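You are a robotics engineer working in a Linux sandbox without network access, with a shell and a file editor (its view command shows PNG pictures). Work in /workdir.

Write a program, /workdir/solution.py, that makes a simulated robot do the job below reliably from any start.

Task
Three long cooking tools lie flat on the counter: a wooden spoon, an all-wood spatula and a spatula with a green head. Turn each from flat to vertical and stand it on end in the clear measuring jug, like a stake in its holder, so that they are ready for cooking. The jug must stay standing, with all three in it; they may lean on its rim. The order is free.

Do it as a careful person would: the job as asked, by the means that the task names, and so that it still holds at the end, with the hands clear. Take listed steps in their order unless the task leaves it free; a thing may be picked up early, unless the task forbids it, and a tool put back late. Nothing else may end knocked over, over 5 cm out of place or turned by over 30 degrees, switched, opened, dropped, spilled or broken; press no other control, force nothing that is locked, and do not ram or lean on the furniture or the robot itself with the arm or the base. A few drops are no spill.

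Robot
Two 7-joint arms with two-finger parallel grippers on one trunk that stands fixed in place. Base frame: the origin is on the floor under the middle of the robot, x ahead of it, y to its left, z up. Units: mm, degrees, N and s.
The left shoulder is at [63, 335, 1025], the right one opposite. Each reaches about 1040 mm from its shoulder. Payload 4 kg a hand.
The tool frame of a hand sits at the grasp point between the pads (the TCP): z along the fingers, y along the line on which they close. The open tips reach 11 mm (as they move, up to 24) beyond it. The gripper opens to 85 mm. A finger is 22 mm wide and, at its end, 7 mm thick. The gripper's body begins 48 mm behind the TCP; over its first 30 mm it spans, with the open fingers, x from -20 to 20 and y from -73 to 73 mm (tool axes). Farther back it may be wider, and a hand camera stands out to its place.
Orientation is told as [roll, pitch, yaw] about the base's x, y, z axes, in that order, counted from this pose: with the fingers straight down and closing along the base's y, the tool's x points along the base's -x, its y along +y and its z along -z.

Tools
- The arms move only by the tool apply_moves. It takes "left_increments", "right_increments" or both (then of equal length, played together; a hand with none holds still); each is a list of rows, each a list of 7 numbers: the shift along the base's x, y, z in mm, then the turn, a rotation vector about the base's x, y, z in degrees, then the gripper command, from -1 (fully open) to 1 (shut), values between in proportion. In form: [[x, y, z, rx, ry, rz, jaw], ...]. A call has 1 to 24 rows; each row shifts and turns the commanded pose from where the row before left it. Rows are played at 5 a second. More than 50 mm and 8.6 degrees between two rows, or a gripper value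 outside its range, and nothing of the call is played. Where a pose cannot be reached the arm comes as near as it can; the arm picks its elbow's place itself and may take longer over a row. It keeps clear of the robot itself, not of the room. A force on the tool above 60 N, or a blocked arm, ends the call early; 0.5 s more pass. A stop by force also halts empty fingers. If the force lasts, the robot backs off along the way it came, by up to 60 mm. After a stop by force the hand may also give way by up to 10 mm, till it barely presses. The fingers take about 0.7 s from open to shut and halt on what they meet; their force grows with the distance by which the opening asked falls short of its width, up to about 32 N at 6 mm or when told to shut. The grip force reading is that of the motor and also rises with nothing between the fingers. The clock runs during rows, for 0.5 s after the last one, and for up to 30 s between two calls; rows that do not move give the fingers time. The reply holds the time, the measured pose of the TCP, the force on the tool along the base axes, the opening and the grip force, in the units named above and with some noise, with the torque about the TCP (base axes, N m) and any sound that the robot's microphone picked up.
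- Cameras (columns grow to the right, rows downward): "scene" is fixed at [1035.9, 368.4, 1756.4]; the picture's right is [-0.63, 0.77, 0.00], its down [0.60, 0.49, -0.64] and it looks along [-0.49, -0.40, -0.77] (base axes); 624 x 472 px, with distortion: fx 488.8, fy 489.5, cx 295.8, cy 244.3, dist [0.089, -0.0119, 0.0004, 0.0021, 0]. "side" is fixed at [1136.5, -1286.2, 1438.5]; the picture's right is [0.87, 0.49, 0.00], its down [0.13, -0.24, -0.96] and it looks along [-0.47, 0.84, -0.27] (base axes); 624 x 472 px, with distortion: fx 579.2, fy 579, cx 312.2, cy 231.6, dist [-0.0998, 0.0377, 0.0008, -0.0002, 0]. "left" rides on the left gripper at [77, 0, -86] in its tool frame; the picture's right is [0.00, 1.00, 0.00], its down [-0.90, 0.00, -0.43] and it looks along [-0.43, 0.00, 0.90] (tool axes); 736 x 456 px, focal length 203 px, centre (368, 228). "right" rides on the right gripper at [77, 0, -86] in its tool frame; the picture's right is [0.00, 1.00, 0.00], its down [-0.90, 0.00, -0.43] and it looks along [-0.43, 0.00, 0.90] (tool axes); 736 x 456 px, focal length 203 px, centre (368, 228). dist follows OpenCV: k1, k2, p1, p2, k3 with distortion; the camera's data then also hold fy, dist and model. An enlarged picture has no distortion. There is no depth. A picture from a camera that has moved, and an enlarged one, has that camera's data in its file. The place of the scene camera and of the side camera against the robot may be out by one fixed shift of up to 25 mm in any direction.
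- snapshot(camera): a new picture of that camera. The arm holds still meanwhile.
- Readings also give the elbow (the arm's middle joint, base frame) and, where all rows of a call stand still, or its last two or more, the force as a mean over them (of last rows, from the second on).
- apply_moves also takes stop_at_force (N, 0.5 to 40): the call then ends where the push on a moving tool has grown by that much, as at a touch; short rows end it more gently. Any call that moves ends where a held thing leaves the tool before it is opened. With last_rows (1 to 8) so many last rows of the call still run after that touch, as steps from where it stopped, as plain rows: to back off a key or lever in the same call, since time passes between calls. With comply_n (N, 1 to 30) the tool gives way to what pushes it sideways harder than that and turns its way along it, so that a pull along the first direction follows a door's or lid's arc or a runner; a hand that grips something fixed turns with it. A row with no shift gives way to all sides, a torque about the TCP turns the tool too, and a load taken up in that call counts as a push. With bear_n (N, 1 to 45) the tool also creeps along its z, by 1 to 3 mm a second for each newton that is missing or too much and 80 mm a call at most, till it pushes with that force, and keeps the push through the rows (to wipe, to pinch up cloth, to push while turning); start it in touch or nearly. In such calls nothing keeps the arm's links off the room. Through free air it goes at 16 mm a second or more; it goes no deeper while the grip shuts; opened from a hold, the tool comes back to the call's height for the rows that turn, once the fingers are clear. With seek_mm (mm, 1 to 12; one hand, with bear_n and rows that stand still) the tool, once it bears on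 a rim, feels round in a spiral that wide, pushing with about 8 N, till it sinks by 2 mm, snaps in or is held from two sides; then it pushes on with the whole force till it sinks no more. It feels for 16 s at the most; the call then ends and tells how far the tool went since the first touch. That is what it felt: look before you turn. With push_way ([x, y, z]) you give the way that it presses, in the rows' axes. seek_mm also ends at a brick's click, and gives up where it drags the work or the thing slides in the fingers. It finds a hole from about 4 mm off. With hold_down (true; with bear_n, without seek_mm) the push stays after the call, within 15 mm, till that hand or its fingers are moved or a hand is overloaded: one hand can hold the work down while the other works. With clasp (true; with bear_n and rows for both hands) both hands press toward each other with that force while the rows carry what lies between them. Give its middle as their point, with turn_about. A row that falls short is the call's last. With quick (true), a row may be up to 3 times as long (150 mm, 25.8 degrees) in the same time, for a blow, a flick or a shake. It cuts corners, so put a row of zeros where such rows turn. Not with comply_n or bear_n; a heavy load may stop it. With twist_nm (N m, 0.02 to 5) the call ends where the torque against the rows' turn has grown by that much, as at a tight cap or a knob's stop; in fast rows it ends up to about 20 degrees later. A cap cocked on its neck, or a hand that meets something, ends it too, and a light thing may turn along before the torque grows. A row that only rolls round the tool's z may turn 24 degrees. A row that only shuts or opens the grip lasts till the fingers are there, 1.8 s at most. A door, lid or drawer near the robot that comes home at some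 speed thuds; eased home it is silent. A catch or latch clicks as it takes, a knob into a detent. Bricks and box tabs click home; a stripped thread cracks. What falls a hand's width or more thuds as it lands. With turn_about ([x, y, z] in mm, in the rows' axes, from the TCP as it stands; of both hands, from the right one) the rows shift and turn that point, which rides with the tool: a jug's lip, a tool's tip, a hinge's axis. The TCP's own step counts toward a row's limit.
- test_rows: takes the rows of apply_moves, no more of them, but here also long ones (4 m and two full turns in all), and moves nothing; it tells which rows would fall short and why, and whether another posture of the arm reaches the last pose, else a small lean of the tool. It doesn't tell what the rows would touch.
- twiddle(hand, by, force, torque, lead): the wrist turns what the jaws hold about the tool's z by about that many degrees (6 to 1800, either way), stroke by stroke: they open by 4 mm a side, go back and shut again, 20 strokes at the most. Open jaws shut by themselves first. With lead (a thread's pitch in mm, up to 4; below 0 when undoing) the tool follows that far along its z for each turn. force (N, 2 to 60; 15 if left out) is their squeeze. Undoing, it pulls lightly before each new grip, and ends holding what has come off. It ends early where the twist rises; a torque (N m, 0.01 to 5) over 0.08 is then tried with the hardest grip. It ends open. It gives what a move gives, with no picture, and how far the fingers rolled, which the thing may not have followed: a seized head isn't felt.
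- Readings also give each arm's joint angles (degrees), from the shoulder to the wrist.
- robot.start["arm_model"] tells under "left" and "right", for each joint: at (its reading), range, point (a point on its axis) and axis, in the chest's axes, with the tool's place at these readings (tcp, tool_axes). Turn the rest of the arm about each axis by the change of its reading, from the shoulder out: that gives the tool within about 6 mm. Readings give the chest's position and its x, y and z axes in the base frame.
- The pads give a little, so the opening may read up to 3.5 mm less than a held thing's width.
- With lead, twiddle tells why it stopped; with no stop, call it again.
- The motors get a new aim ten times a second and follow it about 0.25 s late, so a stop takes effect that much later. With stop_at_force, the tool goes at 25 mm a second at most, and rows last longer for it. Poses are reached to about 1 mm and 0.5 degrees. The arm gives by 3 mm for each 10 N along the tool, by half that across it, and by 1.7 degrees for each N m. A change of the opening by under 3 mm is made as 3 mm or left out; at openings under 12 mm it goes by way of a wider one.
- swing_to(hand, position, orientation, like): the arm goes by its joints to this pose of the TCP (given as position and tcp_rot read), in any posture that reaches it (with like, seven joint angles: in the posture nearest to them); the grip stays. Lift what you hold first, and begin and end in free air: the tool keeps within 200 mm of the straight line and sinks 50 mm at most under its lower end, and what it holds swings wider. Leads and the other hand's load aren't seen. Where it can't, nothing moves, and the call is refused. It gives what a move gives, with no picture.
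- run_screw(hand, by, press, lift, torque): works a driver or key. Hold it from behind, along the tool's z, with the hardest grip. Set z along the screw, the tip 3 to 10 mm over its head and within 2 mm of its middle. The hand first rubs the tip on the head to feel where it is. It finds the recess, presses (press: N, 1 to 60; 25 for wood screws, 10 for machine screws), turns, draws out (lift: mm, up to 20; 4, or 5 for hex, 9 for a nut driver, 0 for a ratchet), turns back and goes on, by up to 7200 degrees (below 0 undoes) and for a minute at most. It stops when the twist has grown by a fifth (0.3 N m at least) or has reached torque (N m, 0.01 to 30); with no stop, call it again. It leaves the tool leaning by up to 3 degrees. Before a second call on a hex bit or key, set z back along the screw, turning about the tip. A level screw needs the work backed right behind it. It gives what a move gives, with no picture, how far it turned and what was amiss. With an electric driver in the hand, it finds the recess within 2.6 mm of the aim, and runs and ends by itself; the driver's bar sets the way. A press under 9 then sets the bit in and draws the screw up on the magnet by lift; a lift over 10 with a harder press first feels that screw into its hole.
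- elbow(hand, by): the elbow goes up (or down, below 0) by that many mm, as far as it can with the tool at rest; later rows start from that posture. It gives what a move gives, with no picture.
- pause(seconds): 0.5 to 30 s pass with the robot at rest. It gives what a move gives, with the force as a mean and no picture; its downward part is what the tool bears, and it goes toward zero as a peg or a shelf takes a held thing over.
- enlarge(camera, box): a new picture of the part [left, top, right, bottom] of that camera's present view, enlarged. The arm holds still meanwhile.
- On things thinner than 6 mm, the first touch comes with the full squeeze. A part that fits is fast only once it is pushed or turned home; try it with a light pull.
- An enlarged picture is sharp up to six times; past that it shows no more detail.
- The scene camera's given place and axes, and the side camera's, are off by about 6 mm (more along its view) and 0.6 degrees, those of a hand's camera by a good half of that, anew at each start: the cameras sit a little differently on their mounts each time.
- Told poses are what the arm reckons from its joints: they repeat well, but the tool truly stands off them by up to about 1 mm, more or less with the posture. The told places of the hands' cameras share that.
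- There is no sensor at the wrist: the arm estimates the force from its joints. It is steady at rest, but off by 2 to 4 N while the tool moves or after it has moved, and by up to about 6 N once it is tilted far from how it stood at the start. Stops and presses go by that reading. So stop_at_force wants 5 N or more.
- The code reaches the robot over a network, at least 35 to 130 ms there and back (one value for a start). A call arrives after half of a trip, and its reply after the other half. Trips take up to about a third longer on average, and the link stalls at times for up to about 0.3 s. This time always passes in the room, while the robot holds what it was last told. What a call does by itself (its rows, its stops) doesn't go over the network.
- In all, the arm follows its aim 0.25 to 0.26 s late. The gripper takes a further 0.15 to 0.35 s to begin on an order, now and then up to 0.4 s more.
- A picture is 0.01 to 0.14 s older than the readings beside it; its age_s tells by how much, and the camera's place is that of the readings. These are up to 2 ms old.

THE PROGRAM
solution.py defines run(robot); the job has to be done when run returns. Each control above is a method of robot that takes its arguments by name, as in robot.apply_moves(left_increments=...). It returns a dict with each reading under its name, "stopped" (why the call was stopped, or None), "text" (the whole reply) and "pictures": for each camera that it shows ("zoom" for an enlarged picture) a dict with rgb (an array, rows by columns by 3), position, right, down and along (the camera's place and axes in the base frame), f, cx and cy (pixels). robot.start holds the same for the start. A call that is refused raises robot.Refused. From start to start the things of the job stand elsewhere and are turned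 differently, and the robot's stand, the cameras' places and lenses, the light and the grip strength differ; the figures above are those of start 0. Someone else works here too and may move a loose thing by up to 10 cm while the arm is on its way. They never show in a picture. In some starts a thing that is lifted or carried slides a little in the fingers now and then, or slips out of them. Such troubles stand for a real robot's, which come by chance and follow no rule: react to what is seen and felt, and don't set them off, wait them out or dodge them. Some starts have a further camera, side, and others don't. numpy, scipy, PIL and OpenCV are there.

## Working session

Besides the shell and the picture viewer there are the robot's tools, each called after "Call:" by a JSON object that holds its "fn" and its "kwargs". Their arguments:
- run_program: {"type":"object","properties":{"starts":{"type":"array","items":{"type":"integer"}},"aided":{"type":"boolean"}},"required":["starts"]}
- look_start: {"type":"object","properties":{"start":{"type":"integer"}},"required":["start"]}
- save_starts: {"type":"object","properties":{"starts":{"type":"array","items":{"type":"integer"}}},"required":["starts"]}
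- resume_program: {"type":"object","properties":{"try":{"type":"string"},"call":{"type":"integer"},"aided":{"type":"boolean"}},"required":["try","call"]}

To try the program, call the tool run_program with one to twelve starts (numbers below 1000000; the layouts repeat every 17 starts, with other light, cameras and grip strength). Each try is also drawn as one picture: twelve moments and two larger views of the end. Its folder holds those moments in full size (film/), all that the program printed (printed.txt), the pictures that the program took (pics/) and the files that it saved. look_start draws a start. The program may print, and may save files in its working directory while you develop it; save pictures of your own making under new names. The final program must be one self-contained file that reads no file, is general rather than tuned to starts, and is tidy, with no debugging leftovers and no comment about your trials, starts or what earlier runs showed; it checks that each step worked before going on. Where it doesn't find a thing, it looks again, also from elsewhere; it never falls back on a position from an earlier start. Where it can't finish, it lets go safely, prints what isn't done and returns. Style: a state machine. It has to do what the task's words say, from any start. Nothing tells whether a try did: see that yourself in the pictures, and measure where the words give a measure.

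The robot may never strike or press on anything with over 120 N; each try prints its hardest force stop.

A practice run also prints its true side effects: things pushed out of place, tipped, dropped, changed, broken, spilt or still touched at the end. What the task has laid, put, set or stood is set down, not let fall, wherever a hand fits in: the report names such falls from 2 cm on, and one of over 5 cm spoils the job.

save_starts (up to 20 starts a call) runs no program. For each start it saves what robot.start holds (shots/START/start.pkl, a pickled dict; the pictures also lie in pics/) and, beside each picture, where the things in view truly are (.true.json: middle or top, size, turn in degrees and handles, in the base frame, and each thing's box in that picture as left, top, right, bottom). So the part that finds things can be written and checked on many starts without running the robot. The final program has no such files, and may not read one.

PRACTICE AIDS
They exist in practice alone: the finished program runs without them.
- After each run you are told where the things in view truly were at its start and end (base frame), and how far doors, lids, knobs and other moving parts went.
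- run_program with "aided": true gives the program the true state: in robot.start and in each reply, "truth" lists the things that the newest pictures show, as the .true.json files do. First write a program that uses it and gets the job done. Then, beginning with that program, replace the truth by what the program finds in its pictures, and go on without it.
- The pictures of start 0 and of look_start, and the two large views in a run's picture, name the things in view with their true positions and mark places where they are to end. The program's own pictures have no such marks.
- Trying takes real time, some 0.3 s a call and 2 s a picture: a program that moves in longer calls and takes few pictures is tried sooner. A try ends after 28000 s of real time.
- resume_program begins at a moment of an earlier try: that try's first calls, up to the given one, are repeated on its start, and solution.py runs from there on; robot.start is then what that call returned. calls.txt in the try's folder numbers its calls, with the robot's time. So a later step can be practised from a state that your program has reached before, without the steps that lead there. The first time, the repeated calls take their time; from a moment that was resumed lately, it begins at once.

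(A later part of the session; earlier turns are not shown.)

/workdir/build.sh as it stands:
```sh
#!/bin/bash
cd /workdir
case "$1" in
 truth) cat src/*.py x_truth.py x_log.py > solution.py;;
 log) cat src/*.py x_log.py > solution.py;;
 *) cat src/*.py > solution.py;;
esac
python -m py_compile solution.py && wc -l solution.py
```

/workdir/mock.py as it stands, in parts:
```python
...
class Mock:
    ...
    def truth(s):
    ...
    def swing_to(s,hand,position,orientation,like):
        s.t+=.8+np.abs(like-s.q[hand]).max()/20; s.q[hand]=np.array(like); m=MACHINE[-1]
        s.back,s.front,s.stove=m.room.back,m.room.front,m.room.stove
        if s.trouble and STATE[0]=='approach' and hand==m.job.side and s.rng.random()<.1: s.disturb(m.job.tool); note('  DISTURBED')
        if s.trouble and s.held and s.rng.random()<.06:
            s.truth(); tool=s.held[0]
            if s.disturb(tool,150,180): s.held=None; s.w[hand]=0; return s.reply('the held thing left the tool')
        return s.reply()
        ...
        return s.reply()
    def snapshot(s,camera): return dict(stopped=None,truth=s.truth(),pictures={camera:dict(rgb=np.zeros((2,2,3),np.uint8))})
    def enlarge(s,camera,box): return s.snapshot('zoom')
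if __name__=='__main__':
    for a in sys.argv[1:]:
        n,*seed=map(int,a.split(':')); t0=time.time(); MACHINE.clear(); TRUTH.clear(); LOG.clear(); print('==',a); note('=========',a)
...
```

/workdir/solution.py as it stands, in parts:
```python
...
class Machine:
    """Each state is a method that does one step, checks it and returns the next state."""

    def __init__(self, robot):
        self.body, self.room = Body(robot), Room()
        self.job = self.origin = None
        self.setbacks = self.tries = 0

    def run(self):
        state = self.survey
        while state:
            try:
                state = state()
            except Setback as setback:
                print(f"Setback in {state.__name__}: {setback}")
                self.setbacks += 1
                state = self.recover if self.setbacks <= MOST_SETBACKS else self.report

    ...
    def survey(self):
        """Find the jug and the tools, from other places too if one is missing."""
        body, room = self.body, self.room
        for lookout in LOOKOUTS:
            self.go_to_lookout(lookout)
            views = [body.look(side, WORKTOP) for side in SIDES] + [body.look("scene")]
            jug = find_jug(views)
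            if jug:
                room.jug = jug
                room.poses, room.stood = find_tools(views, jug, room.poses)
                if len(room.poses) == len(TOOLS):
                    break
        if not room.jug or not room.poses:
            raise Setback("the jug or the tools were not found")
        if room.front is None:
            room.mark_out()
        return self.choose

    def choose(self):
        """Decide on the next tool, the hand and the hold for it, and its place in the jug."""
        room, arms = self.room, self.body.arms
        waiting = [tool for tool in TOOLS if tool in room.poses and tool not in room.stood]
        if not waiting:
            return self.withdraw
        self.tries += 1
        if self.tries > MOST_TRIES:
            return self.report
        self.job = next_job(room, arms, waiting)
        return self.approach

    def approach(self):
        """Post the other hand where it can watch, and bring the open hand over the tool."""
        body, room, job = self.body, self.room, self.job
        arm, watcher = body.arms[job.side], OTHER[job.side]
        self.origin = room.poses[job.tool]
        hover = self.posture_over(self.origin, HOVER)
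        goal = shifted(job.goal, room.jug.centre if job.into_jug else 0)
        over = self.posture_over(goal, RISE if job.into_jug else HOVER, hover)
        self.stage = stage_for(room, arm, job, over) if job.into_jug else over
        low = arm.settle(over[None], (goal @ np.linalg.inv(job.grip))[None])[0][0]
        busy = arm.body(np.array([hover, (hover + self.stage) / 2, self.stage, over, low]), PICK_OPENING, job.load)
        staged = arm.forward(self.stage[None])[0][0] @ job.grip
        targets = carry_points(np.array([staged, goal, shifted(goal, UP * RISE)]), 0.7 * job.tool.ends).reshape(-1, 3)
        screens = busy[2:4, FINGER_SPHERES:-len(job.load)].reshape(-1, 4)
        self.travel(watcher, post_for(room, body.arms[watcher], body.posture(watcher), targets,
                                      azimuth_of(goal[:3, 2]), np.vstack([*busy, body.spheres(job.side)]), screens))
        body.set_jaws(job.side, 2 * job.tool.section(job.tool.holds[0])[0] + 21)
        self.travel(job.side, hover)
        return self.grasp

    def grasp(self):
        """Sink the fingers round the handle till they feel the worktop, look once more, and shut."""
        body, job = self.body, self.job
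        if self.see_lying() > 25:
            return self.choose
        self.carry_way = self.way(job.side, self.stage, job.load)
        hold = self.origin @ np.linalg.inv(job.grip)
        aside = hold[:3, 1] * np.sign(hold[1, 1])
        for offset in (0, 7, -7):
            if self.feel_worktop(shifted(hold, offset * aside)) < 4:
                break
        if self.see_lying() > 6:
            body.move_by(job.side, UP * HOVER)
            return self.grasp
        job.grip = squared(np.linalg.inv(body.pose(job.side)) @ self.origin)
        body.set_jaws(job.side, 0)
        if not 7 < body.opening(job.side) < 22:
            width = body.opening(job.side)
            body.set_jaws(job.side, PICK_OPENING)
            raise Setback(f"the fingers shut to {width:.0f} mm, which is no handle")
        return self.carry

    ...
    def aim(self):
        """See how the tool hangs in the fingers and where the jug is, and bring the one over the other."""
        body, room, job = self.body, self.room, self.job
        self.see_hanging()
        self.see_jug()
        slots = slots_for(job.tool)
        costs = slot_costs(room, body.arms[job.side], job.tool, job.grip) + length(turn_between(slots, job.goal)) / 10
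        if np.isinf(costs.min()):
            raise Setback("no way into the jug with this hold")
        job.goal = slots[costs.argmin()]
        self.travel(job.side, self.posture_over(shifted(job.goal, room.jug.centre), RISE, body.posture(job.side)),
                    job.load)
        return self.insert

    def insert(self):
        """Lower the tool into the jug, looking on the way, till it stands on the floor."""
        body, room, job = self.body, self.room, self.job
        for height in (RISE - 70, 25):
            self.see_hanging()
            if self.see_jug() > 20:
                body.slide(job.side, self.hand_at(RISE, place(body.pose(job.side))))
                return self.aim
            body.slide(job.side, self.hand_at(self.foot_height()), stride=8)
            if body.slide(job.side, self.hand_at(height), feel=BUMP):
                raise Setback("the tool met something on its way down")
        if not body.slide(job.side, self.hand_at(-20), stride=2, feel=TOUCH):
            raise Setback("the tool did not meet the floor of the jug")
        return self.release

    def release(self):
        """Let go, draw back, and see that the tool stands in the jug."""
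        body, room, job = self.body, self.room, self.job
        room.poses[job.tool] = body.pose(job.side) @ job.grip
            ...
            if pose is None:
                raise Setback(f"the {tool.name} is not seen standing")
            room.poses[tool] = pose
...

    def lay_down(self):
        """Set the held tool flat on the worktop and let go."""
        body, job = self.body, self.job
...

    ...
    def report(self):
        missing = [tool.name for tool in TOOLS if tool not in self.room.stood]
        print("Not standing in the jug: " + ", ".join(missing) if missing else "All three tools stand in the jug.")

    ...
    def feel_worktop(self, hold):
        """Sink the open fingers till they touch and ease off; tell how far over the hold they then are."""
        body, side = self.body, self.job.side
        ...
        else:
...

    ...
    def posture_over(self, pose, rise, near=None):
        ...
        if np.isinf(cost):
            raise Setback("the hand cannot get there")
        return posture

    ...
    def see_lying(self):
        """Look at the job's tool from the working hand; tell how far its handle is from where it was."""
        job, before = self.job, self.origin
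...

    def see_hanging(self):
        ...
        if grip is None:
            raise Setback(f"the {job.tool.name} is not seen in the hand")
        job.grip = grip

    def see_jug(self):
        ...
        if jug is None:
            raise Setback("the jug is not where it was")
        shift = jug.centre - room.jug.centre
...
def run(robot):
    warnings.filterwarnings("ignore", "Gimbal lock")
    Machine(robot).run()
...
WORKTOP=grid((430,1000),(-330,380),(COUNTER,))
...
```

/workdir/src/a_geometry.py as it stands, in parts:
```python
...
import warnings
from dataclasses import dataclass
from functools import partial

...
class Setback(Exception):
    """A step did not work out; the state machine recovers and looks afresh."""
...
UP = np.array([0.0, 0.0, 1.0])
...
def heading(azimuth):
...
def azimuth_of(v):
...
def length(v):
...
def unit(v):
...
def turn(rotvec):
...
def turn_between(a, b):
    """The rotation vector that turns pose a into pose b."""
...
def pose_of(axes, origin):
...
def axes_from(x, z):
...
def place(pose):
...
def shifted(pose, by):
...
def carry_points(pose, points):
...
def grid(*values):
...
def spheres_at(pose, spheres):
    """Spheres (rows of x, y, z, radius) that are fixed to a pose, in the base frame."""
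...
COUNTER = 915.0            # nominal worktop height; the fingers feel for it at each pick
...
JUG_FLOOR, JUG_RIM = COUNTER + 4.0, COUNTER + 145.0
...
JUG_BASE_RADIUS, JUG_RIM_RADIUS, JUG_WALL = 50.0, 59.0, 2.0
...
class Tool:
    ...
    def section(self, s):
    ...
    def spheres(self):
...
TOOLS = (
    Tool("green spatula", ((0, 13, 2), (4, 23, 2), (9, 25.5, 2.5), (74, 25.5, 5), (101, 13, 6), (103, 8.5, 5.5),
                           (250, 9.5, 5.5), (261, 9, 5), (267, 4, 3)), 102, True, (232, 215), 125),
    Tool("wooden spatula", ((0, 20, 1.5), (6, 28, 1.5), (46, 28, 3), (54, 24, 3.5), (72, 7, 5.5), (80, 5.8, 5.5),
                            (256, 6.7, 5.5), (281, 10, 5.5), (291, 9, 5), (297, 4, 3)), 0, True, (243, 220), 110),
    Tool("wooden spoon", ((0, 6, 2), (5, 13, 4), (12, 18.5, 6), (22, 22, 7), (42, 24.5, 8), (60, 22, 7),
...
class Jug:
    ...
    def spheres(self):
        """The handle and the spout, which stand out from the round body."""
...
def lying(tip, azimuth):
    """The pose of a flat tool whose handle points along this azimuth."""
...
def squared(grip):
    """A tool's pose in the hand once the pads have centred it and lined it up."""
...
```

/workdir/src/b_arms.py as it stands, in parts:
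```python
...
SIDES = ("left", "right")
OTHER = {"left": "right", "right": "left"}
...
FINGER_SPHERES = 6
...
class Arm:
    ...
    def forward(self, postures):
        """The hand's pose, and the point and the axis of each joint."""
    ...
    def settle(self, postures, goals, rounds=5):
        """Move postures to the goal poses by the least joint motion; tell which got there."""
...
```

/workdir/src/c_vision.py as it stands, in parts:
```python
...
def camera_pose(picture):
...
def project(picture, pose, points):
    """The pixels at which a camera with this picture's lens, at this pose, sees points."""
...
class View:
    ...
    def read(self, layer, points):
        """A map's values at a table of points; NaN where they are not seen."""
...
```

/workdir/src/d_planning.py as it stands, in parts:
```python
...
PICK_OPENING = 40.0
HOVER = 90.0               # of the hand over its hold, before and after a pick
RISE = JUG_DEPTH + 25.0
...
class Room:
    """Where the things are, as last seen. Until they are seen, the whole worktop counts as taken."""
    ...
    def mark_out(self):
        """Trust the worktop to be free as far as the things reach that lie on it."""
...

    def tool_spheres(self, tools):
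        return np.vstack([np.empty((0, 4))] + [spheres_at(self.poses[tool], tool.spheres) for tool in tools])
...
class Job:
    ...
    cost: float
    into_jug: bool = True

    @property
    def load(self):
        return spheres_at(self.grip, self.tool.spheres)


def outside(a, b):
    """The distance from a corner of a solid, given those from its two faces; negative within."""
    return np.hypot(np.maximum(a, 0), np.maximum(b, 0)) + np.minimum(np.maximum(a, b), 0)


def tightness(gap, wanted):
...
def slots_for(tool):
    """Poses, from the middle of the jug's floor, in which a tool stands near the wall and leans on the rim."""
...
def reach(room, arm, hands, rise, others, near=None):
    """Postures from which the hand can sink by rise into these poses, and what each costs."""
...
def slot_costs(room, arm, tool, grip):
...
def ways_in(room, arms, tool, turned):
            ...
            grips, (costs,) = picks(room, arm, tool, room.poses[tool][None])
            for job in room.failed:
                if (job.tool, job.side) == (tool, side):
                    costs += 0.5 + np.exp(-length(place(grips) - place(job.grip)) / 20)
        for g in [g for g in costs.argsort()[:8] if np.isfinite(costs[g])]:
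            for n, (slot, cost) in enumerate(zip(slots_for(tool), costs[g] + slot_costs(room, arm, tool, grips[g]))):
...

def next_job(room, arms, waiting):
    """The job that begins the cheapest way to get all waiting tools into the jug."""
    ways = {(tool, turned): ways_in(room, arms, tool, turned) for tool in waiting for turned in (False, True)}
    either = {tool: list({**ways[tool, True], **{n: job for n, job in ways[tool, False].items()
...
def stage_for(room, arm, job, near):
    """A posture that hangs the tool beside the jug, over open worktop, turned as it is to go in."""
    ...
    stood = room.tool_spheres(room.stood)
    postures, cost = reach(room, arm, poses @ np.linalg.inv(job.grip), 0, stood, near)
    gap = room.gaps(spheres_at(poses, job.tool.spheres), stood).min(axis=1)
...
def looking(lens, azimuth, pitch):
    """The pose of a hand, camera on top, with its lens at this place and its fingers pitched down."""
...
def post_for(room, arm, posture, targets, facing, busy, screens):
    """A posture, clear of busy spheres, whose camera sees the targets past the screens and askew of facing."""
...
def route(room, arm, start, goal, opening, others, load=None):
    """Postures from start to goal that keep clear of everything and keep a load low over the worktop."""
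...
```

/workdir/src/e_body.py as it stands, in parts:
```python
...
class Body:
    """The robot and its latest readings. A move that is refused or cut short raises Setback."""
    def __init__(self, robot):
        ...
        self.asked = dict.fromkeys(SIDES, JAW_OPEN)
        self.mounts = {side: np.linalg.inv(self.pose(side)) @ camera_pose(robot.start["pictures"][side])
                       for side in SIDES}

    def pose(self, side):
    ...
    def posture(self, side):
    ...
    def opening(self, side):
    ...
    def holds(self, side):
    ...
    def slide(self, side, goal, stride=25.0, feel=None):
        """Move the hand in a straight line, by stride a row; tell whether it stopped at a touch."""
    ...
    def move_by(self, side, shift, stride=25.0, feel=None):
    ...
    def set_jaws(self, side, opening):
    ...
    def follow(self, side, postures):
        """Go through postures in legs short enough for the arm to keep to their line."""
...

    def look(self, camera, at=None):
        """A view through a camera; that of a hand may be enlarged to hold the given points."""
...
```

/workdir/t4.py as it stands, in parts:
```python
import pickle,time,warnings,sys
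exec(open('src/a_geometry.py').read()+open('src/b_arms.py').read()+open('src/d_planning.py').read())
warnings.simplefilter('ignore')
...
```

View /workdir/runs/009_start25/film.png

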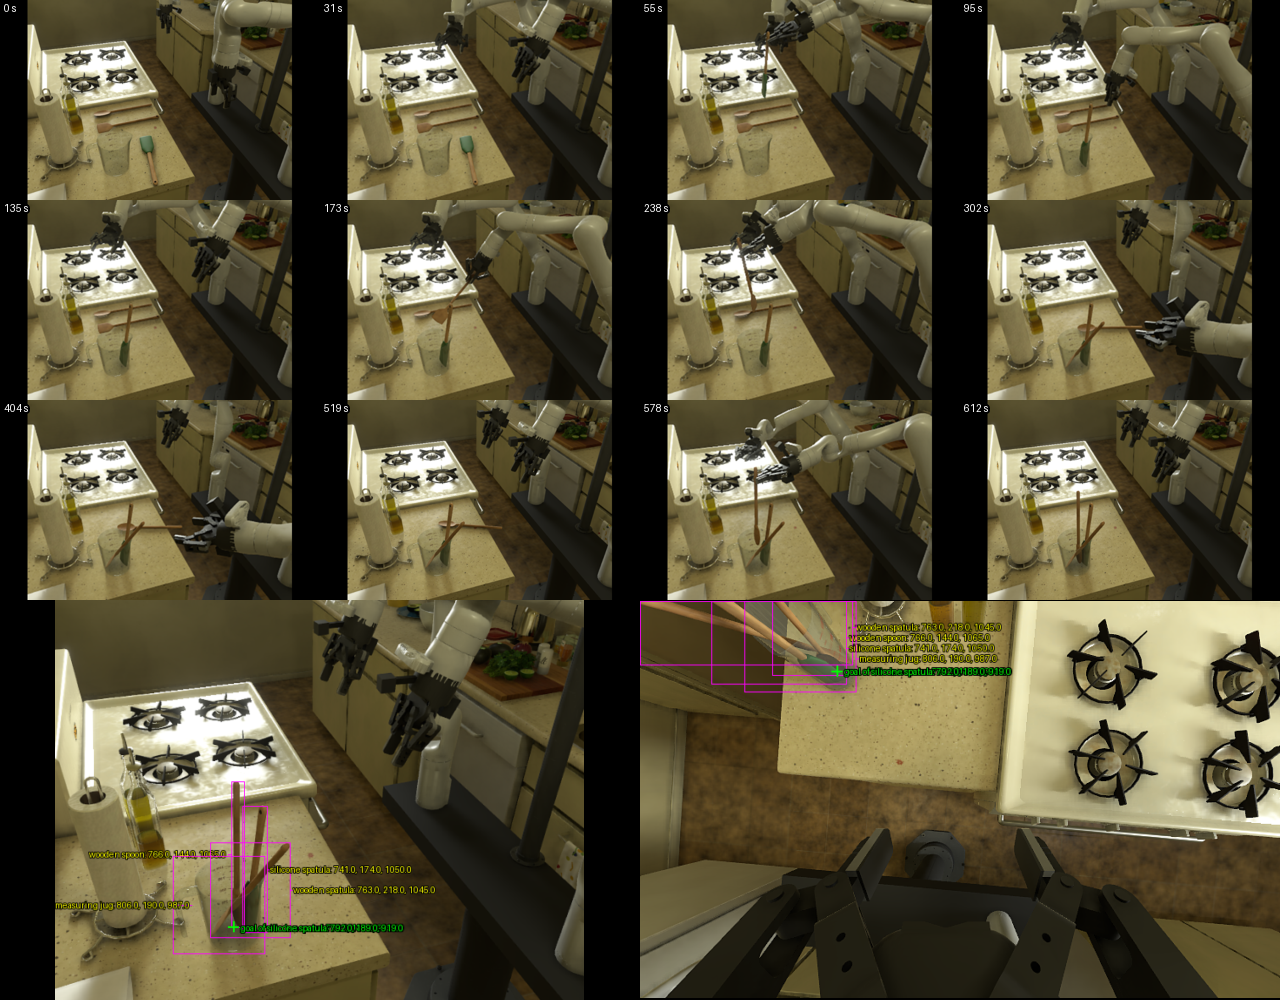

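```bash
cd /workdir && cp -r src src_old && python - <<'E'
import re
def sub(f,a,b):
    s=open(f).read(); assert s.count(a)==1,(f,a,s.count(a)); open(f,'w').write(s.replace(a,b))
f='src/a_geometry.py'
sub(f,"from dataclasses import dataclass\n","from contextlib import suppress\nfrom dataclasses import dataclass\n")
f='src/e_body.py'
sub(f,'''        self.mounts = {side: np.linalg.inv(self.pose(side)) @ camera_pose(robot.start["pictures"][side])
                       for side in SIDES}
''','''        pictures = robot.start["pictures"]
        self.mounts = {side: np.linalg.inv(self.pose(side)) @ camera_pose(pictures[side]) for side in SIDES}
        self.lens_offsets = {side: lens_offset(pictures[side], self.pose(side)) for side in SIDES}
''')
s=open(f).read(); s=s[:s.index('    def look(self')]+'''    def look(self, side, at):
        """A view through a hand's camera, enlarged so as just to hold the given points."""
        whole = self.robot.start["pictures"][side]
        pixels, size = project(whole, self.pose(side) @ self.mounts[side], at), whole["rgb"].shape[1::-1]
        low = np.clip(pixels.min(axis=0) - 8, 0, np.subtract(size, 80))
        box = np.append(low, np.clip(pixels.max(axis=0) + 8, low + 80, size))
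        picture = self.order("enlarge", camera=side, box=box.astype(int).tolist())["pictures"]["zoom"]
        return View(picture, self.lens_offsets[side], np.vstack([self.spheres(arm) for arm in SIDES]))
'''
open(f,'w').write(s)
f='src/d_planning.py'
sub(f,'''    def tool_spheres(self, tools):''','''    def put_jug(self, jug):
        """Take a new place for the jug; what stands in it goes along."""
        for tool in self.stood:
            self.poses[tool] = shifted(self.poses[tool], jug.centre - self.jug.centre)
        self.jug = jug

    def waiting(self):
        return [tool for tool in TOOLS if tool in self.poses and tool not in self.stood]

    def tool_spheres(self, tools):''')
sub(f,'''    into_jug: bool = True

    @property
    def load(self):
        return spheres_at(self.grip, self.tool.spheres)
''','''    into_jug: bool = True
    stage: np.ndarray = None    # the posture to which the tool is carried
    way: list = None            # the postures that lead there
    bed: np.ndarray = None      # the pose of the hand in which it can lay the tool down

    @property
    def load(self):
        return spheres_at(self.grip, self.tool.spheres)

    def hand_for(self, pose):
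        return pose @ np.linalg.inv(self.grip)
''')
sub(f,'''            for job in room.failed:
                if (job.tool, job.side) == (tool, side):
                    costs += 0.5 + np.exp(-length(place(grips) - place(job.grip)) / 20)
''','''            for job in room.failed:
                if (job.tool, job.side) == (tool, side):
                    costs += 0.5 + np.exp(-length(place(grips) - place(job.grip)) / 20)
''')
sub(f,"reach(room, arm, poses @ np.linalg.inv(job.grip), 0, stood, near)","reach(room, arm, job.hand_for(poses), 0, stood, near)")
E
cat > src/f_machine.py <<'E'


# --------------------------------------------------------------------------- the state machine

LOOKOUTS = (                # for each hand: the place of its lens, its azimuth and its pitch
    {"left": ((500, 170, 1370), -5, 65), "right": ((500, -150, 1370), 5, 65)},
    {"left": ((560, 360, 1350), -45, 60), "right": ((560, -330, 1350), 45, 60)},
    {"left": ((400, 120, 1290), 0, 50), "right": ((400, -200, 1290), 0, 50)},
)
MOST_SETBACKS, MOST_TRIES = 12, 18
TOUCH, BUMP = 6.0, 10.0     # N


class Machine:
    """Each state is a method that does one step, checks it and returns the next state.

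    survey -> choose -> approach -> grasp -> carry -> aim -> insert -> release -> choose ... -> survey -> report

    A tool that lies the wrong way round goes from carry to lay_down first. A setback leads by
    recover, and by lay_down if a tool is still held, to a new survey; too many lead to give_up.
    """

    def __init__(self, robot):
        self.body, self.room, self.job = Body(robot), Room(), None
        self.setbacks = self.tries = 0

    def run(self):
        state = self.survey
        while state:
            try:
                state = state()
            except Setback as setback:
                print(f"Setback in {state.__name__}: {setback}")
                self.setbacks += 1
                state = self.recover if self.setbacks <= MOST_SETBACKS else self.give_up

    # The states.

    def survey(self):
        """Take the hands clear and find the jug and the tools, from other places too if one is missing."""
        room, self.job = self.room, None
        found, stood = {}, []
        for lookout in LOOKOUTS:
            self.go_to_lookout(lookout)
            views = [self.body.look(side, WORKTOP) for side in SIDES]
            jug = self.jug_in(views, WORKTOP)
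            if jug is None:
                continue
            room.put_jug(jug)
            flat, upright = find_tools(views, jug, {tool: room.poses[tool] for tool in room.stood})
            if len(flat) + len(upright) > len(found):
                found, stood = {**flat, **upright}, list(upright)
            if len(found) == len(TOOLS):
                break
        if not found:
            raise Setback("the jug or the tools were not found")
        room.poses, room.stood = found, stood
        if room.front is None:
            room.mark_out()
        return self.choose if room.waiting() else self.report

    def choose(self):
        """Decide on the next tool, the hand and the hold for it, and its place in the jug."""
        self.job = None
        if not self.room.waiting():
            return self.survey
        self.tries += 1
        if self.tries > MOST_TRIES:
            return self.give_up
        self.job = next_job(self.room, self.body.arms)
        return self.approach

    def approach(self):
        """Post the other hand where it can watch, and bring the open hand over the tool."""
        body, room, job = self.body, self.room, self.job
        arm, watcher = body.arms[job.side], OTHER[job.side]
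        goal = shifted(job.goal, room.jug.centre if job.into_jug else 0)
        hover = self.posture_over(job.hand_for(room.poses[job.tool]), HOVER)
        over = self.posture_over(job.hand_for(goal), RISE if job.into_jug else HOVER, hover)
        low = arm.settle(over[None], job.hand_for(goal)[None])[0][0]
        job.stage = stage_for(room, arm, job, over) if job.into_jug else over
        busy = arm.body(np.array([hover, (hover + job.stage) / 2, job.stage, over, low]), PICK_OPENING, job.load)
        staged = arm.forward(job.stage[None])[0][0] @ job.grip
        targets = carry_points(np.array([staged, goal, shifted(goal, UP * RISE)]), 0.7 * job.tool.ends).reshape(-1, 3)
        screens = busy[2:4, FINGER_SPHERES:-len(job.load)].reshape(-1, 4)
        self.travel(watcher, post_for(room, body.arms[watcher], body.posture(watcher), targets,
                                      azimuth_of(goal[:3, 2]), np.vstack([*busy, body.spheres(job.side)]), screens))
        body.set_jaws(job.side, 2 * job.tool.section(job.tool.holds[0])[0] + 21)
        self.travel(job.side, hover)
        return self.grasp

    def grasp(self):
        """Sink the fingers round the handle till they feel the worktop, look once more, and shut."""
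        body, room, job = self.body, self.room, self.job
        if self.see_lying(along=105) > 20:
            return self.survey
        job.way = self.way(job.side, job.stage, job.load)
        hold = job.hand_for(room.poses[job.tool])
        aside = hold[:3, 1] * np.sign(hold[1, 1])
        for offset in (0, 7, -7):
            if self.feel_worktop(shifted(hold, offset * aside)) < 4:
                break
        if self.see_lying(along=105) > 8:
            body.move_by(job.side, UP * HOVER)
            return self.survey
        job.bed = body.pose(job.side)
        job.grip = squared(np.linalg.inv(job.bed) @ room.poses[job.tool])
        body.set_jaws(job.side, 0)
        width = body.opening(job.side)
        if not 7 < width < 22:
            body.set_jaws(job.side, PICK_OPENING)
            raise Setback(f"the fingers shut to {width:.0f} mm, which is no handle")
        return self.carry

    def carry(self):
        """Lift the tool and take it to the jug, turning it head down on the way, or to its new bed."""
        job = self.job
        self.body.move_by(job.side, UP * HOVER, stride=15)
        self.body.follow(job.side, job.way)
        if job.into_jug:
            return self.aim
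        job.bed = job.hand_for(job.goal)
        return self.lay_down

    def aim(self):
        """See how the tool hangs in the fingers and where the jug is, and bring the one over the other."""
        body, room, job = self.body, self.room, self.job
        self.see_hanging()
        self.jug_has_moved()
        slots = slots_for(job.tool)
        apart = length(carry_points(slots, job.tool.ends) - carry_points(job.goal, job.tool.ends))[:, 1]
        costs = slot_costs(room, body.arms[job.side], job.tool, job.grip)
        costs += apart / 25 + length(turn_between(slots, job.goal)) / 30
        if np.isinf(costs.min()):
            raise Setback("no way into the jug with this hold")
        job.goal = slots[costs.argmin()]
        self.travel(job.side, self.posture_over(self.hand_at(0), RISE, body.posture(job.side)), job.load)
        return self.insert

    def insert(self):
        """Lower the tool into the jug, looking on the way, till it stands on the floor."""
        body, job = self.body, self.job
        for height in (RISE - 70, 25):
            self.see_hanging()
            if self.jug_has_moved():
                self.lift_clear()
                return self.aim
            body.slide(job.side, self.hand_at(self.foot_height()), stride=8)
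            if body.slide(job.side, self.hand_at(height), feel=BUMP):
                raise Setback("the tool met something on its way down")
        if not body.slide(job.side, self.hand_at(-25), stride=2, feel=TOUCH):
            raise Setback("the tool did not meet the floor of the jug")
        return self.release

    def release(self):
        """Let go, draw back, and see that the tool stands in the jug, and those before it still do."""
        body, room, job = self.body, self.room, self.job
        room.poses[job.tool] = shifted(job.goal, room.jug.centre)
        room.stood.append(job.tool)
        self.let_go()
        self.jug_has_moved()
        views = [body.look(side, room.jug.box(310)) for side in SIDES]
        for tool in room.stood:
            pose, quality = fit_standing(tool, views, room.jug, room.poses[tool])
            if quality <= 0:
                raise Setback(f"the {tool.name} is not seen standing")
            room.poses[tool] = pose
        return self.choose

    def lay_down(self):
        """Set the held tool flat on the worktop and let go."""
        body, job = self.body, self.job
        droop = max(0, COUNTER - place(job.bed @ job.grip)[2])
        self.travel(job.side, self.posture_over(job.bed, HOVER + droop, body.posture(job.side)), job.load)
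        body.slide(job.side, shifted(job.bed, UP * 15), stride=15)
        body.slide(job.side, shifted(job.bed, UP * -6), stride=2, feel=TOUCH)
        self.let_go()
        return self.survey

    def recover(self):
        """Get the working hand out of whatever it is in, and avoid the hold that failed."""
        job = self.job
        if job is None:
            return self.survey
        self.room.failed.append(job)
        with suppress(Setback):
            if self.body.holds(job.side):
                self.lift_clear()
            else:
                self.let_go()
        return self.lay_down if self.body.holds(job.side) else self.survey

    def give_up(self):
        """Set down a tool that is still held, in its bed or else right below, and take the hands away."""
        body, job = self.body, self.job
        for step in (self.lift_clear, self.lay_down, self.sink_to_touch):
            if job and body.holds(job.side):
                with suppress(Setback):
                    step()
        with suppress(Setback):
            if job:
                self.let_go()
            self.go_to_lookout(LOOKOUTS[0])
        return self.report

    def report(self):
        missing = [tool.name for tool in TOOLS if tool not in self.room.stood]
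        print("Not standing in the jug: " + ", ".join(missing) if missing else "All three tools stand in the jug.")

    # Moving.

    def way(self, side, goal, load=None):
        body, room = self.body, self.room
        others = np.vstack([body.spheres(OTHER[side]), room.tool_spheres(room.stood)])
        return route(room, body.arms[side], body.posture(side), goal, body.opening(side), others, load)

    def travel(self, side, goal, load=None):
        self.body.follow(side, self.way(side, goal, load))

    def go_to_lookout(self, lookout):
        """Bring both hands to a lookout, first the one that is farther across the middle."""
        body, room = self.body, self.room
        for side in sorted(SIDES, key=lambda s: place(body.pose(s))[1] * np.sign(body.arms[s].shoulder[1])):
            hand = looking(*(np.array([value], float) for value in lookout[side]))
            (posture,), (cost,) = reach(room, body.arms[side], hand, 0, room.tool_spheres(room.stood))
            if np.isfinite(cost):
                self.travel(side, posture)

    def posture_over(self, hand, rise, near=None):
        """A posture that holds the working hand this far over a pose, like the posture near if that can be."""
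        room = self.room
        for like in (near, None):
            (posture,), (cost,) = reach(room, self.body.arms[self.job.side], hand[None], rise,
                                        room.tool_spheres(room.stood), like)
            if np.isfinite(cost):
                return posture
        raise Setback("the hand cannot get there")

    def hand_at(self, height):
        """The pose of the hand that holds the tool this high over its slot."""
        return self.job.hand_for(shifted(self.job.goal, self.room.jug.centre + UP * height))

    def foot_height(self):
        return place(self.body.pose(self.job.side) @ self.job.grip)[2] - JUG_FLOOR

    def feel_worktop(self, hold):
        """Sink the open fingers till they touch and ease off; tell how far over the hold they then are."""
        body, side = self.body, self.job.side
        body.slide(side, shifted(hold, UP * 40))
        if (body.slide(side, shifted(hold, UP * 20), feel=BUMP)
                or body.slide(side, shifted(hold, UP * -9), stride=2, feel=TOUCH)):
            body.move_by(side, UP * 2)
        else:
            body.slide(side, hold)
        return place(body.pose(side))[2] - place(hold)[2]

    def lift_clear(self):
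        """Lift the held tool out of the jug, or off the worktop."""
        upright = (self.body.pose(self.job.side) @ self.job.grip)[2, 0] > 0.8
        self.body.move_by(self.job.side, UP * max(0, (RISE if upright else HOVER) - self.foot_height()))

    def sink_to_touch(self):
        side = self.job.side
        self.body.move_by(side, UP * (COUNTER - place(self.body.pose(side))[2]), feel=TOUCH)

    def let_go(self):
        """Open the working hand and take it off the handle: upward at the worktop, backward at the jug."""
        body, side = self.body, self.job.side
        body.set_jaws(side, PICK_OPENING)
        hand = body.pose(side)
        if place(hand)[2] < COUNTER + HOVER:
            body.move_by(side, UP * HOVER)
        elif length((place(hand) - self.room.jug.centre)[:2]) < 2 * JUG_RIM_RADIUS:
            body.move_by(side, np.maximum(-75 * hand[:3, 2], (-75, -75, 0)), stride=15)

    # Looking.

    def see_lying(self, along):
        """Look at the job's tool from the working hand; tell how far its handle is from where it was."""
        tool, before = self.job.tool, self.room.poses[self.job.tool]
        view = self.body.look(self.job.side, carry_points(before, grid((-30, tool.size + 40), (-60, 60), (0,))))
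        pose, quality = refit_lying(tool, view, before, along)
        if quality < GLIMPSED:
            return np.inf
        self.room.poses[tool] = pose
        handle = np.outer((tool.neck, tool.holds[0]), (1, 0, 0))
        return length((carry_points(np.linalg.inv(before) @ pose, handle) - handle) / (3, 1, 1)).max()

    def see_hanging(self):
        """Look at the held tool from the watching hand and note how it sits in the fingers."""
        body, job = self.body, self.job
        hand = body.pose(job.side)
        near = carry_points(hand @ job.grip, grid((-30, job.tool.size + 20), (-40, 40), (-70, 70)))
        grip = find_held(job.tool, body.look(OTHER[job.side], near), hand, job.grip)
        if grip is None:
            raise Setback(f"the {job.tool.name} is not seen in the hand")
        job.grip = grip

    def jug_in(self, views, region):
        """The jug as these views show it behind the tools, or None; where it has not moved it has not turned."""
        room, job = self.room, self.job
        for view in views:
            view.blot(room.tool_spheres(room.stood) + (0, 0, 0, 2), view.haze)
            if job and self.body.holds(job.side):
                view.blot(spheres_at(self.body.pose(job.side), job.load) + (0, 0, 0, 2), view.haze)
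        jug = find_jug(views, region, room.jug)
        if jug and room.jug and length(jug.centre - room.jug.centre) < SAME_PLACE:
            jug.handle = room.jug.handle
        return jug

    def jug_has_moved(self):
        """Look at the jug from the watching hand. Of a slight shift only the part across the view is sure."""
        known = self.room.jug
        region = known.centre + grid((-125, 125), (-125, 125), (0,))
        view = self.body.look(OTHER[self.job.side], np.vstack([region, known.box(160)]))
        jug = self.jug_in([view], region)
        if jug is None:
            raise Setback("the jug is not where it was")
        shift, across = jug.centre - known.centre, unit(np.cross(UP, known.centre - place(view.pose)))
        if length(shift) < SAME_PLACE:
            jug.centre = known.centre + 0.5 * (shift @ across) * across
        self.room.put_jug(jug)
        return length(shift) >= SAME_PLACE


def run(robot):
    warnings.filterwarnings("ignore", "Gimbal lock")
    Machine(robot).run()
E
python - <<'E'
def sub(f,a,b):
    s=open(f).read(); assert s.count(a)==1,(f,a,s.count(a)); open(f,'w').write(s.replace(a,b))
sub('/workdir/src/d_planning.py','''def next_job(room, arms, waiting):
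    """The job that begins the cheapest way to get all waiting tools into the jug."""
''','''def next_job(room, arms):
    """The job that begins the cheapest way to get all waiting tools into the jug."""
    waiting = room.waiting()
''')
E
cat > x_log.py <<'E'


# ---- dev: logging
import pickle, time, sys
np.set_printoptions(precision=0, suppress=True, linewidth=170)
NAMES={'green spatula':'silicone spatula','wooden spatula':'wooden spatula','wooden spoon':'wooden spoon'}
TRUTH={}; LOG=[]; STATE=['']; TRACE=open('trace.txt','w')
def note(*a): print(*a,file=TRACE,flush=True)
def absorb(r):
    for t in r.get('truth') or []: TRUTH[t['name']+('_top' if 'top' in t else '')]=t
_order=Body.order
def order(self,control,**kw):
    try: r=_order(self,control,**kw)
    except Setback as e: note('      refused',control,str(e)[:100]); raise
    absorb(r)
    if control in('snapshot','enlarge'):
        p=dict(list(r['pictures'].values())[0]); rgb=p.pop('rgb'); p['png']=cv2.imencode('.png',rgb)[1]
        m=MACHINE[-1]
        LOG.append(dict(state=STATE[0],camera=kw['camera'],picture=p,truth=dict(TRUTH),fresh=[t['name'] for t in r.get('truth') or []],offsets=self.lens_offsets,
            hands={s:self.pose(s) for s in SIDES},postures={s:self.posture(s) for s in SIDES},openings={s:self.opening(s) for s in SIDES},
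            job=m.job and dict(tool=m.job.tool.name,side=m.job.side,grip=m.job.grip.copy(),goal=m.job.goal.copy()),
            poses={t.name:q.copy() for t,q in m.room.poses.items()},stood=[t.name for t in m.room.stood],jug=m.room.jug and (m.room.jug.centre.copy(),m.room.jug.handle),caller=sys._getframe(2).f_code.co_name))
        note('      pic',len(LOG)-1,kw)
    else:
        s=kw.get('hand') or [k for k in SIDES if k+'_increments' in kw][0]
        note('     ',control,s,r['time_s'],place(self.pose(s)),self.posture(s),'off',np.abs(self.posture(s)-kw['like']).max().round() if 'like' in kw else len(kw[s+'_increments']),'F',r[s+'_force'],'w',r[s+'_gripper_width'],(r['stopped'] or '')[:90],r.get('heard') or '')
    return r
Body.order=order
MACHINE=[]
def tilt_of(g): return np.degrees(np.arctan2(-g[2,0],g[0,0]))
def traced(name):
    f=getattr(Machine,name)
    def g(self):
        STATE[0]=name; note(name.upper(),self.body.readings['time_s'])
        try: r=f(self)
        except Setback as e: note('  SETBACK',e); raise
        if name=='choose' and self.job and r==self.approach:
            j=self.job
            t=f"{j.tool.name} {j.side} a={tilt_of(j.grip):.0f} g={np.linalg.inv(j.grip)[0,3]:.0f} facing={azimuth_of(j.goal[:3,2]):.0f} lean={azimuth_of(j.goal[:3,0]):.0f} cost={j.cost:.1f} {'' if j.into_jug else 'TURN'}"
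            note('  ',t); print(t)
        if name=='grasp' and r==self.survey: print('moved')
        if name=='insert' and r==self.aim: print('jug moved')
        if name in('survey','release'):
            for t,p in self.room.poses.items(): note('   ->',t.name,'STANDS' if t in self.room.stood else 'lies',place(p)+p[:3,0]*t.size/2,'az',round(azimuth_of(p[:3,0])),'lean',np.degrees(np.arccos(p[2,0])).round())
        return r
    g.__name__=name; setattr(Machine,name,g)
for _n in 'survey choose approach grasp carry aim insert release lay_down recover give_up report'.split(): traced(_n)
def watched(name,text):
    f=globals()[name]
    def g(*a,**k):
        r=f(*a,**k); note('    *',name,*text(r,*a,**k)); return r
    globals()[name]=g
QUAL=[0]; _fit=fit
def fit(*a,**k):
    r=_fit(*a,**k); QUAL[0]=round(float(r[1]),2); return r
watched('find_jug',lambda r,*a:(r and (r.centre[:2],r.handle),'q',QUAL[0]))
watched('find_held',lambda r,t,v,h,g:(None,QUAL[0]) if r is None else ('a',tilt_of(r).round(1),'was',tilt_of(g).round(1),'tip',place(r),'was',place(g),'q',QUAL[0]))
watched('fit_standing',lambda r,t,*a:(t.name,'q',QUAL[0]))
watched('search_lying',lambda r,t,*a:(t.name,place(r[0][0])+r[0][0][:3,0]*t.size/2,'q',[round(float(q),2) for q in r[1]]))
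_see=Machine.see_lying
def see_lying(self,*a,**k):
    r=_see(self,*a,**k); note('    * see_lying',round(float(r),1),'q',QUAL[0]); return r
Machine.see_lying=see_lying
def run(robot):
    warnings.filterwarnings("ignore", "Gimbal lock")
    absorb(robot.start); m=Machine(robot); MACHINE.append(m); note('offsets',m.body.lens_offsets)
    try: m.run()
    finally:
        pickle.dump(LOG,open('log.pkl','wb')); print('t',m.body.readings['time_s'])
E
cat > x_truth.py <<'E'


# ---- dev: truth instead of vision
class View:
    def __init__(self,p,o,s): self.pose=camera_pose(p); self.haze=None
    def blot(self,*a): pass
def lens_offset(p,h): return 0
def true_axis(tool):
    t=TRUTH[NAMES[tool.name]]; c=np.array(t['centre']); h=np.array(t['handles'][0])
    if t['foot_top_z'][1]-t['foot_top_z'][0]<25:
        u=-heading(t['yaw']); c[2]=max(921,h[2]-1)
    else: u=unit(h-c)
    return c-u*tool.size/2,u
def find_jug(views,region,known):
    j=TRUTH.get('measuring jug_top'); return j and Jug(np.array(j['top']),j['yaw'])
def refit_lying(tool,view,near,along):
    tip,u=true_axis(tool); return lying(tip,azimuth_of(u)),.5
def fit_standing(tool,views,jug,near=None):
    tip,u=true_axis(tool)
    if u[2]<0.6: return None,-1
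    z=near[:3,2] if near is not None else np.array([1.,0,0]); z=unit(z-u*(z@u)); return pose_of(axes_from(u,z),tip),.5
def find_tools(views,jug,stood):
    flat={}; up={}
    for tool in TOOLS:
        if NAMES[tool.name] not in TRUTH: continue
        tip,u=true_axis(tool)
        if tip[2]<850: continue
        if abs(u[2])>0.6: up[tool]=fit_standing(tool,views,jug,stood.get(tool))[0]
        else: flat[tool]=refit_lying(tool,views,None,0)[0]
    return flat,up
def find_held(tool,view,hand,grip):
    t=TRUTH[NAMES[tool.name]]; c=carry_points(np.linalg.inv(hand),np.array([t['centre']]))[0]
    h=carry_points(np.linalg.inv(hand),np.array(t['handles']))[0]
    u=unit((h-c)*(1,0,1)); a=np.degrees(np.arctan2(-u[2],u[0]))
    return pose_of(turn([0,a,0]),c*(1,0,1)-u*tool.size/2)
E
python - <<'E'
s=open('/workdir/mock.py').read()
s=s.replace("def snapshot(s,camera): return dict(stopped=None,truth=s.truth(),pictures={camera:dict(rgb=np.zeros((2,2,3),np.uint8))})\n    def enlarge(s,camera,box): return s.snapshot('zoom')",
"def enlarge(s,camera,box):\n        p=s.hand(camera)@MACHINE[-1].body.mounts[camera]\n        return dict(stopped=None,truth=s.truth(),pictures=dict(zoom=dict(rgb=np.zeros((2,2,3),np.uint8),position=place(p),right=p[:3,0],down=p[:3,1],along=p[:3,2])))")
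s=s.replace("if s.trouble and STATE[0]=='approach' and hand==m.job.side","if s.trouble and STATE[0]=='approach' and m.job and hand==m.job.side")
open('/workdir/mock.py','w').write(s)
E
timeout 280 python mock.py 0 5:1 2>&1 | tail -30
```

```text
== 0
green spatula left a=20 g=240 facing=15 lean=15 cost=0.1 
wooden spatula right a=20 g=251 facing=60 lean=-120 cost=0.3 
wooden spoon right a=-20 g=242 facing=30 lean=120 cost=3.8 
All three tools stand in the jug.
t 208.2
cpu 11
== 5:1
green spatula left a=20 g=240 facing=15 lean=15 cost=0.1 
Setback in carry: the tool slipped out of the fingers
wooden spatula right a=10 g=247 facing=60 lean=60 cost=0.3 
wooden spoon right a=20 g=258 facing=75 lean=165 cost=0.6 
Setback in choose: no tool can be reached
Setback in choose: no tool can be reached
Setback in choose: no tool can be reached
Setback in choose: no tool can be reached
Setback in choose: no tool can be reached
Setback in choose: no tool can be reached
Setback in choose: no tool can be reached
Setback in choose: no tool can be reached
Setback in choose: no tool can be reached
Setback in choose: no tool can be reached
Setback in choose: no tool can be reached
Setback in choose: no tool can be reached
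Not standing in the jug: green spatula
t 232.5
cpu 14
/tmp/mock3578
```

```bash
cd /workdir && ./build.sh log
```

```text
1342 solution.py
```

Call:
{"fn": "run_program", "kwargs": {"starts": [37,38,39,42]}}

```text
start 37: the program ran to its end; ended at 360 s after 186 calls; force stops 0; side effects: none; picture: runs/011_start37/film.png
truly, at the start (base frame, mm): wooden spoon middle [660.0, -161.0, 923.0], turned 0.0 degrees; measuring jug top [640.0, 281.0, 919.0], turned 99.0 degrees; wooden spatula middle [580.0, -44.0, 921.0], turned 167.0 degrees; silicone spatula middle [604.0, 74.0, 921.0], turned 8.0 degrees; measuring jug middle [638.0, 295.0, 987.0], turned 99.0 degrees; rear left burner knob middle [405.0, -335.0, 837.0], turned to 0.0 degrees (shut 0.0, open 180.0); front left burner knob middle [405.0, -415.0, 837.0], turned to 0.0 degrees (shut 0.0, open 180.0); burner grate middle [566.0, -468.0, 931.0], turned -9.0 degrees
truly, at the end (base frame, mm): wooden spoon middle [591.0, 297.0, 1064.0], turned -10.0 degrees; measuring jug top [640.0, 281.0, 919.0], turned 99.0 degrees; wooden spatula middle [649.0, 223.0, 1055.0], turned 93.0 degrees; silicone spatula middle [675.0, 316.0, 1049.0], turned -135.0 degrees; measuring jug middle [638.0, 295.0, 987.0], turned 99.0 degrees; oil pourer middle [897.0, -66.0, 1189.0], turned 12.0 degrees; oil pourer middle [908.0, -138.0, 1189.0], turned 12.0 degrees
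truly, parts that move: rear left burner knob turns from 0 (shut) to 180 (open) degrees: 0 at the start, 0 to 0 on the way, 0 at the end; front left burner knob turns from 0 (shut) to 180 (open) degrees: 0 at the start, 0 to 0 on the way, 0 at the end; utensil drawer slides from 0 (shut) to 360 (open) mm: 0 at the start, 0 to 0 on the way, 0 at the end; oven knob turns from 0 (shut) to 270 (open) degrees: 0 at the start, 0 to 0 on the way, 0 at the end
wooden spatula right a=-10 g=239 facing=30 lean=30 cost=1.2 
moved
green spatula left a=20 g=240 facing=45 lean=45 cost=0.1 
wooden spoon right a=20 g=258 facing=75 lean=165 cost=0.6 
wooden spatula right a=-180 g=110 facing=-180 lean=-148 cost=1.5 TURN
wooden spatula right a=20 g=251 facing=90 lean=-90 cost=0.6 
All three tools stand in the jug.
t 359.3

start 38: the program ran to its end; ended at 299 s after 151 calls; force stops 0; side effects: none; picture: runs/011_start38/film.png
truly, at the start (base frame, mm): wooden spoon middle [825.0, -139.0, 923.0], turned -3.0 degrees; measuring jug top [786.0, 214.0, 919.0], turned -4.0 degrees; wooden spatula middle [804.0, -60.0, 921.0], turned 0.0 degrees; silicone spatula middle [725.0, 88.0, 921.0], turned 2.0 degrees; rear left burner knob middle [505.0, -385.0, 837.0], turned to 0.0 degrees (shut 0.0, open 180.0)
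truly, at the end (base frame, mm): wooden spoon middle [756.0, 256.0, 1064.0], turned -60.0 degrees; measuring jug top [786.0, 214.0, 919.0], turned -4.0 degrees; wooden spatula middle [762.0, 168.0, 1065.0], turned 62.0 degrees; silicone spatula middle [834.0, 228.0, 1050.0], turned -165.0 degrees; measuring jug middle [801.0, 213.0, 987.0], turned -4.0 degrees
truly, parts that move: rear left burner knob turns from 0 (shut) to 180 (open) degrees: 0 at the start, 0 to 0 on the way, 0 at the end; utensil drawer slides from 0 (shut) to 360 (open) mm: 0 at the start, 0 to 0 on the way, 0 at the end; front left burner knob turns from 0 (shut) to 180 (open) degrees: 0 at the start, 0 to 0 on the way, 0 at the end
green spatula left a=20 g=240 facing=15 lean=15 cost=0.1 
moved
green spatula left a=20 g=240 facing=15 lean=15 cost=0.1 
wooden spatula right a=20 g=251 facing=60 lean=-120 cost=0.3 
wooden spoon right a=10 g=254 facing=30 lean=120 cost=0.9 
All three tools stand in the jug.
t 298.5

start 39: the program ran to its end; ended at 358 s after 181 calls; force stops 0; side effects: none; picture: runs/011_start39/film.png
truly, at the start (base frame, mm): wooden spoon middle [692.0, -170.0, 923.0], turned 0.0 degrees; measuring jug top [640.0, 233.0, 919.0], turned 30.0 degrees; wooden spatula middle [692.0, -60.0, 921.0], turned 0.0 degrees; silicone spatula middle [709.0, 27.0, 921.0], turned 4.0 degrees; measuring jug middle [653.0, 240.0, 987.0], turned 30.0 degrees
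truly, at the end (base frame, mm): wooden spoon middle [615.0, 279.0, 1065.0], turned -58.0 degrees; measuring jug top [640.0, 233.0, 919.0], turned 30.0 degrees; wooden spatula middle [602.0, 193.0, 1063.0], turned 40.0 degrees; silicone spatula middle [688.0, 244.0, 1049.0], turned -163.0 degrees; measuring jug middle [653.0, 240.0, 987.0], turned 30.0 degrees
truly, parts that move: rear left burner knob turns from 0 (shut) to 180 (open) degrees: 0 at the start, 0 to 0 on the way, 0 at the end; utensil drawer slides from 0 (shut) to 360 (open) mm: 0 at the start, 0 to 0 on the way, 0 at the end; front left burner knob turns from 0 (shut) to 180 (open) degrees: 0 at the start, 0 to 0 on the way, 0 at the end
green spatula left a=20 g=240 facing=15 lean=15 cost=0.1 
wooden spatula right a=10 g=247 facing=45 lean=-135 cost=0.1 
moved
wooden spatula left a=20 g=251 facing=45 lean=-135 cost=0.2 
Setback in carry: the tool slipped out of the fingers
wooden spatula right a=10 g=247 facing=45 lean=-135 cost=0.4 
wooden spoon right a=20 g=258 facing=30 lean=120 cost=2.7 
All three tools stand in the jug.
t 358.3

start 42: the program ran to its end; ended at 368 s after 190 calls; force stops 0; side effects: none; picture: runs/011_start42/film.png
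truly, at the start (base frame, mm): wooden spoon middle [685.0, -170.0, 923.0], turned 0.0 degrees; measuring jug top [795.0, 190.0, 919.0], turned 0.0 degrees; wooden spatula middle [685.0, -60.0, 921.0], turned 0.0 degrees; silicone spatula middle [658.0, 190.0, 921.0], turned -98.0 degrees; oven knob middle [455.0, -615.0, 837.0], turned to 0.0 degrees (shut 0.0, open 270.0); front left burner knob middle [455.0, -465.0, 837.0], turned to 0.0 degrees (shut 0.0, open 180.0); burner grate middle [616.0, -518.0, 931.0], turned -9.0 degrees; rear left burner knob middle [455.0, -385.0, 837.0], turned to 0.0 degrees (shut 0.0, open 180.0); front right burner knob middle [455.0, -815.0, 837.0], turned to 0.0 degrees (shut 0.0, open 180.0)
truly, at the end (base frame, mm): wooden spoon middle [764.0, 148.0, 1064.0], turned 58.0 degrees; measuring jug top [790.0, 192.0, 919.0], turned -5.0 degrees; wooden spatula middle [757.0, 232.0, 1065.0], turned -43.0 degrees; silicone spatula middle [840.0, 191.0, 1050.0], turned 170.0 degrees; measuring jug middle [805.0, 191.0, 987.0], turned -5.0 degrees
truly, parts that move: oven knob turns from 0 (shut) to 270 (open) degrees: 0 at the start, 0 to 0 on the way, 0 at the end; front left burner knob turns from 0 (shut) to 180 (open) degrees: 0 at the start, 0 to 0 on the way, 0 at the end; rear left burner knob turns from 0 (shut) to 180 (open) degrees: 0 at the start, 0 to 0 on the way, 0 at the end; front right burner knob turns from 0 (shut) to 180 (open) degrees: 0 at the start, 0 to 0 on the way, 0 at the end; utensil drawer slides from 0 (shut) to 360 (open) mm: 0 at the start, 0 to 0 on the way, 0 at the end
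green spatula left a=20 g=240 facing=0 lean=0 cost=1.4 
wooden spoon right a=20 g=258 facing=45 lean=135 cost=1.5 
Setback in carry: the tool slipped out of the fingers
wooden spatula right a=10 g=247 facing=45 lean=-135 cost=0.4 
Setback in carry: the tool slipped out of the fingers
wooden spatula left a=30 g=255 facing=-45 lean=135 cost=1.1 
wooden spoon right a=10 g=254 facing=14 lean=-120 cost=1.3 
Setback in carry: the tool slipped out of the fingers
wooden spoon left a=30 g=262 facing=-30 lean=-120 cost=3.2 
All three tools stand in the jug.
t 368.1
```

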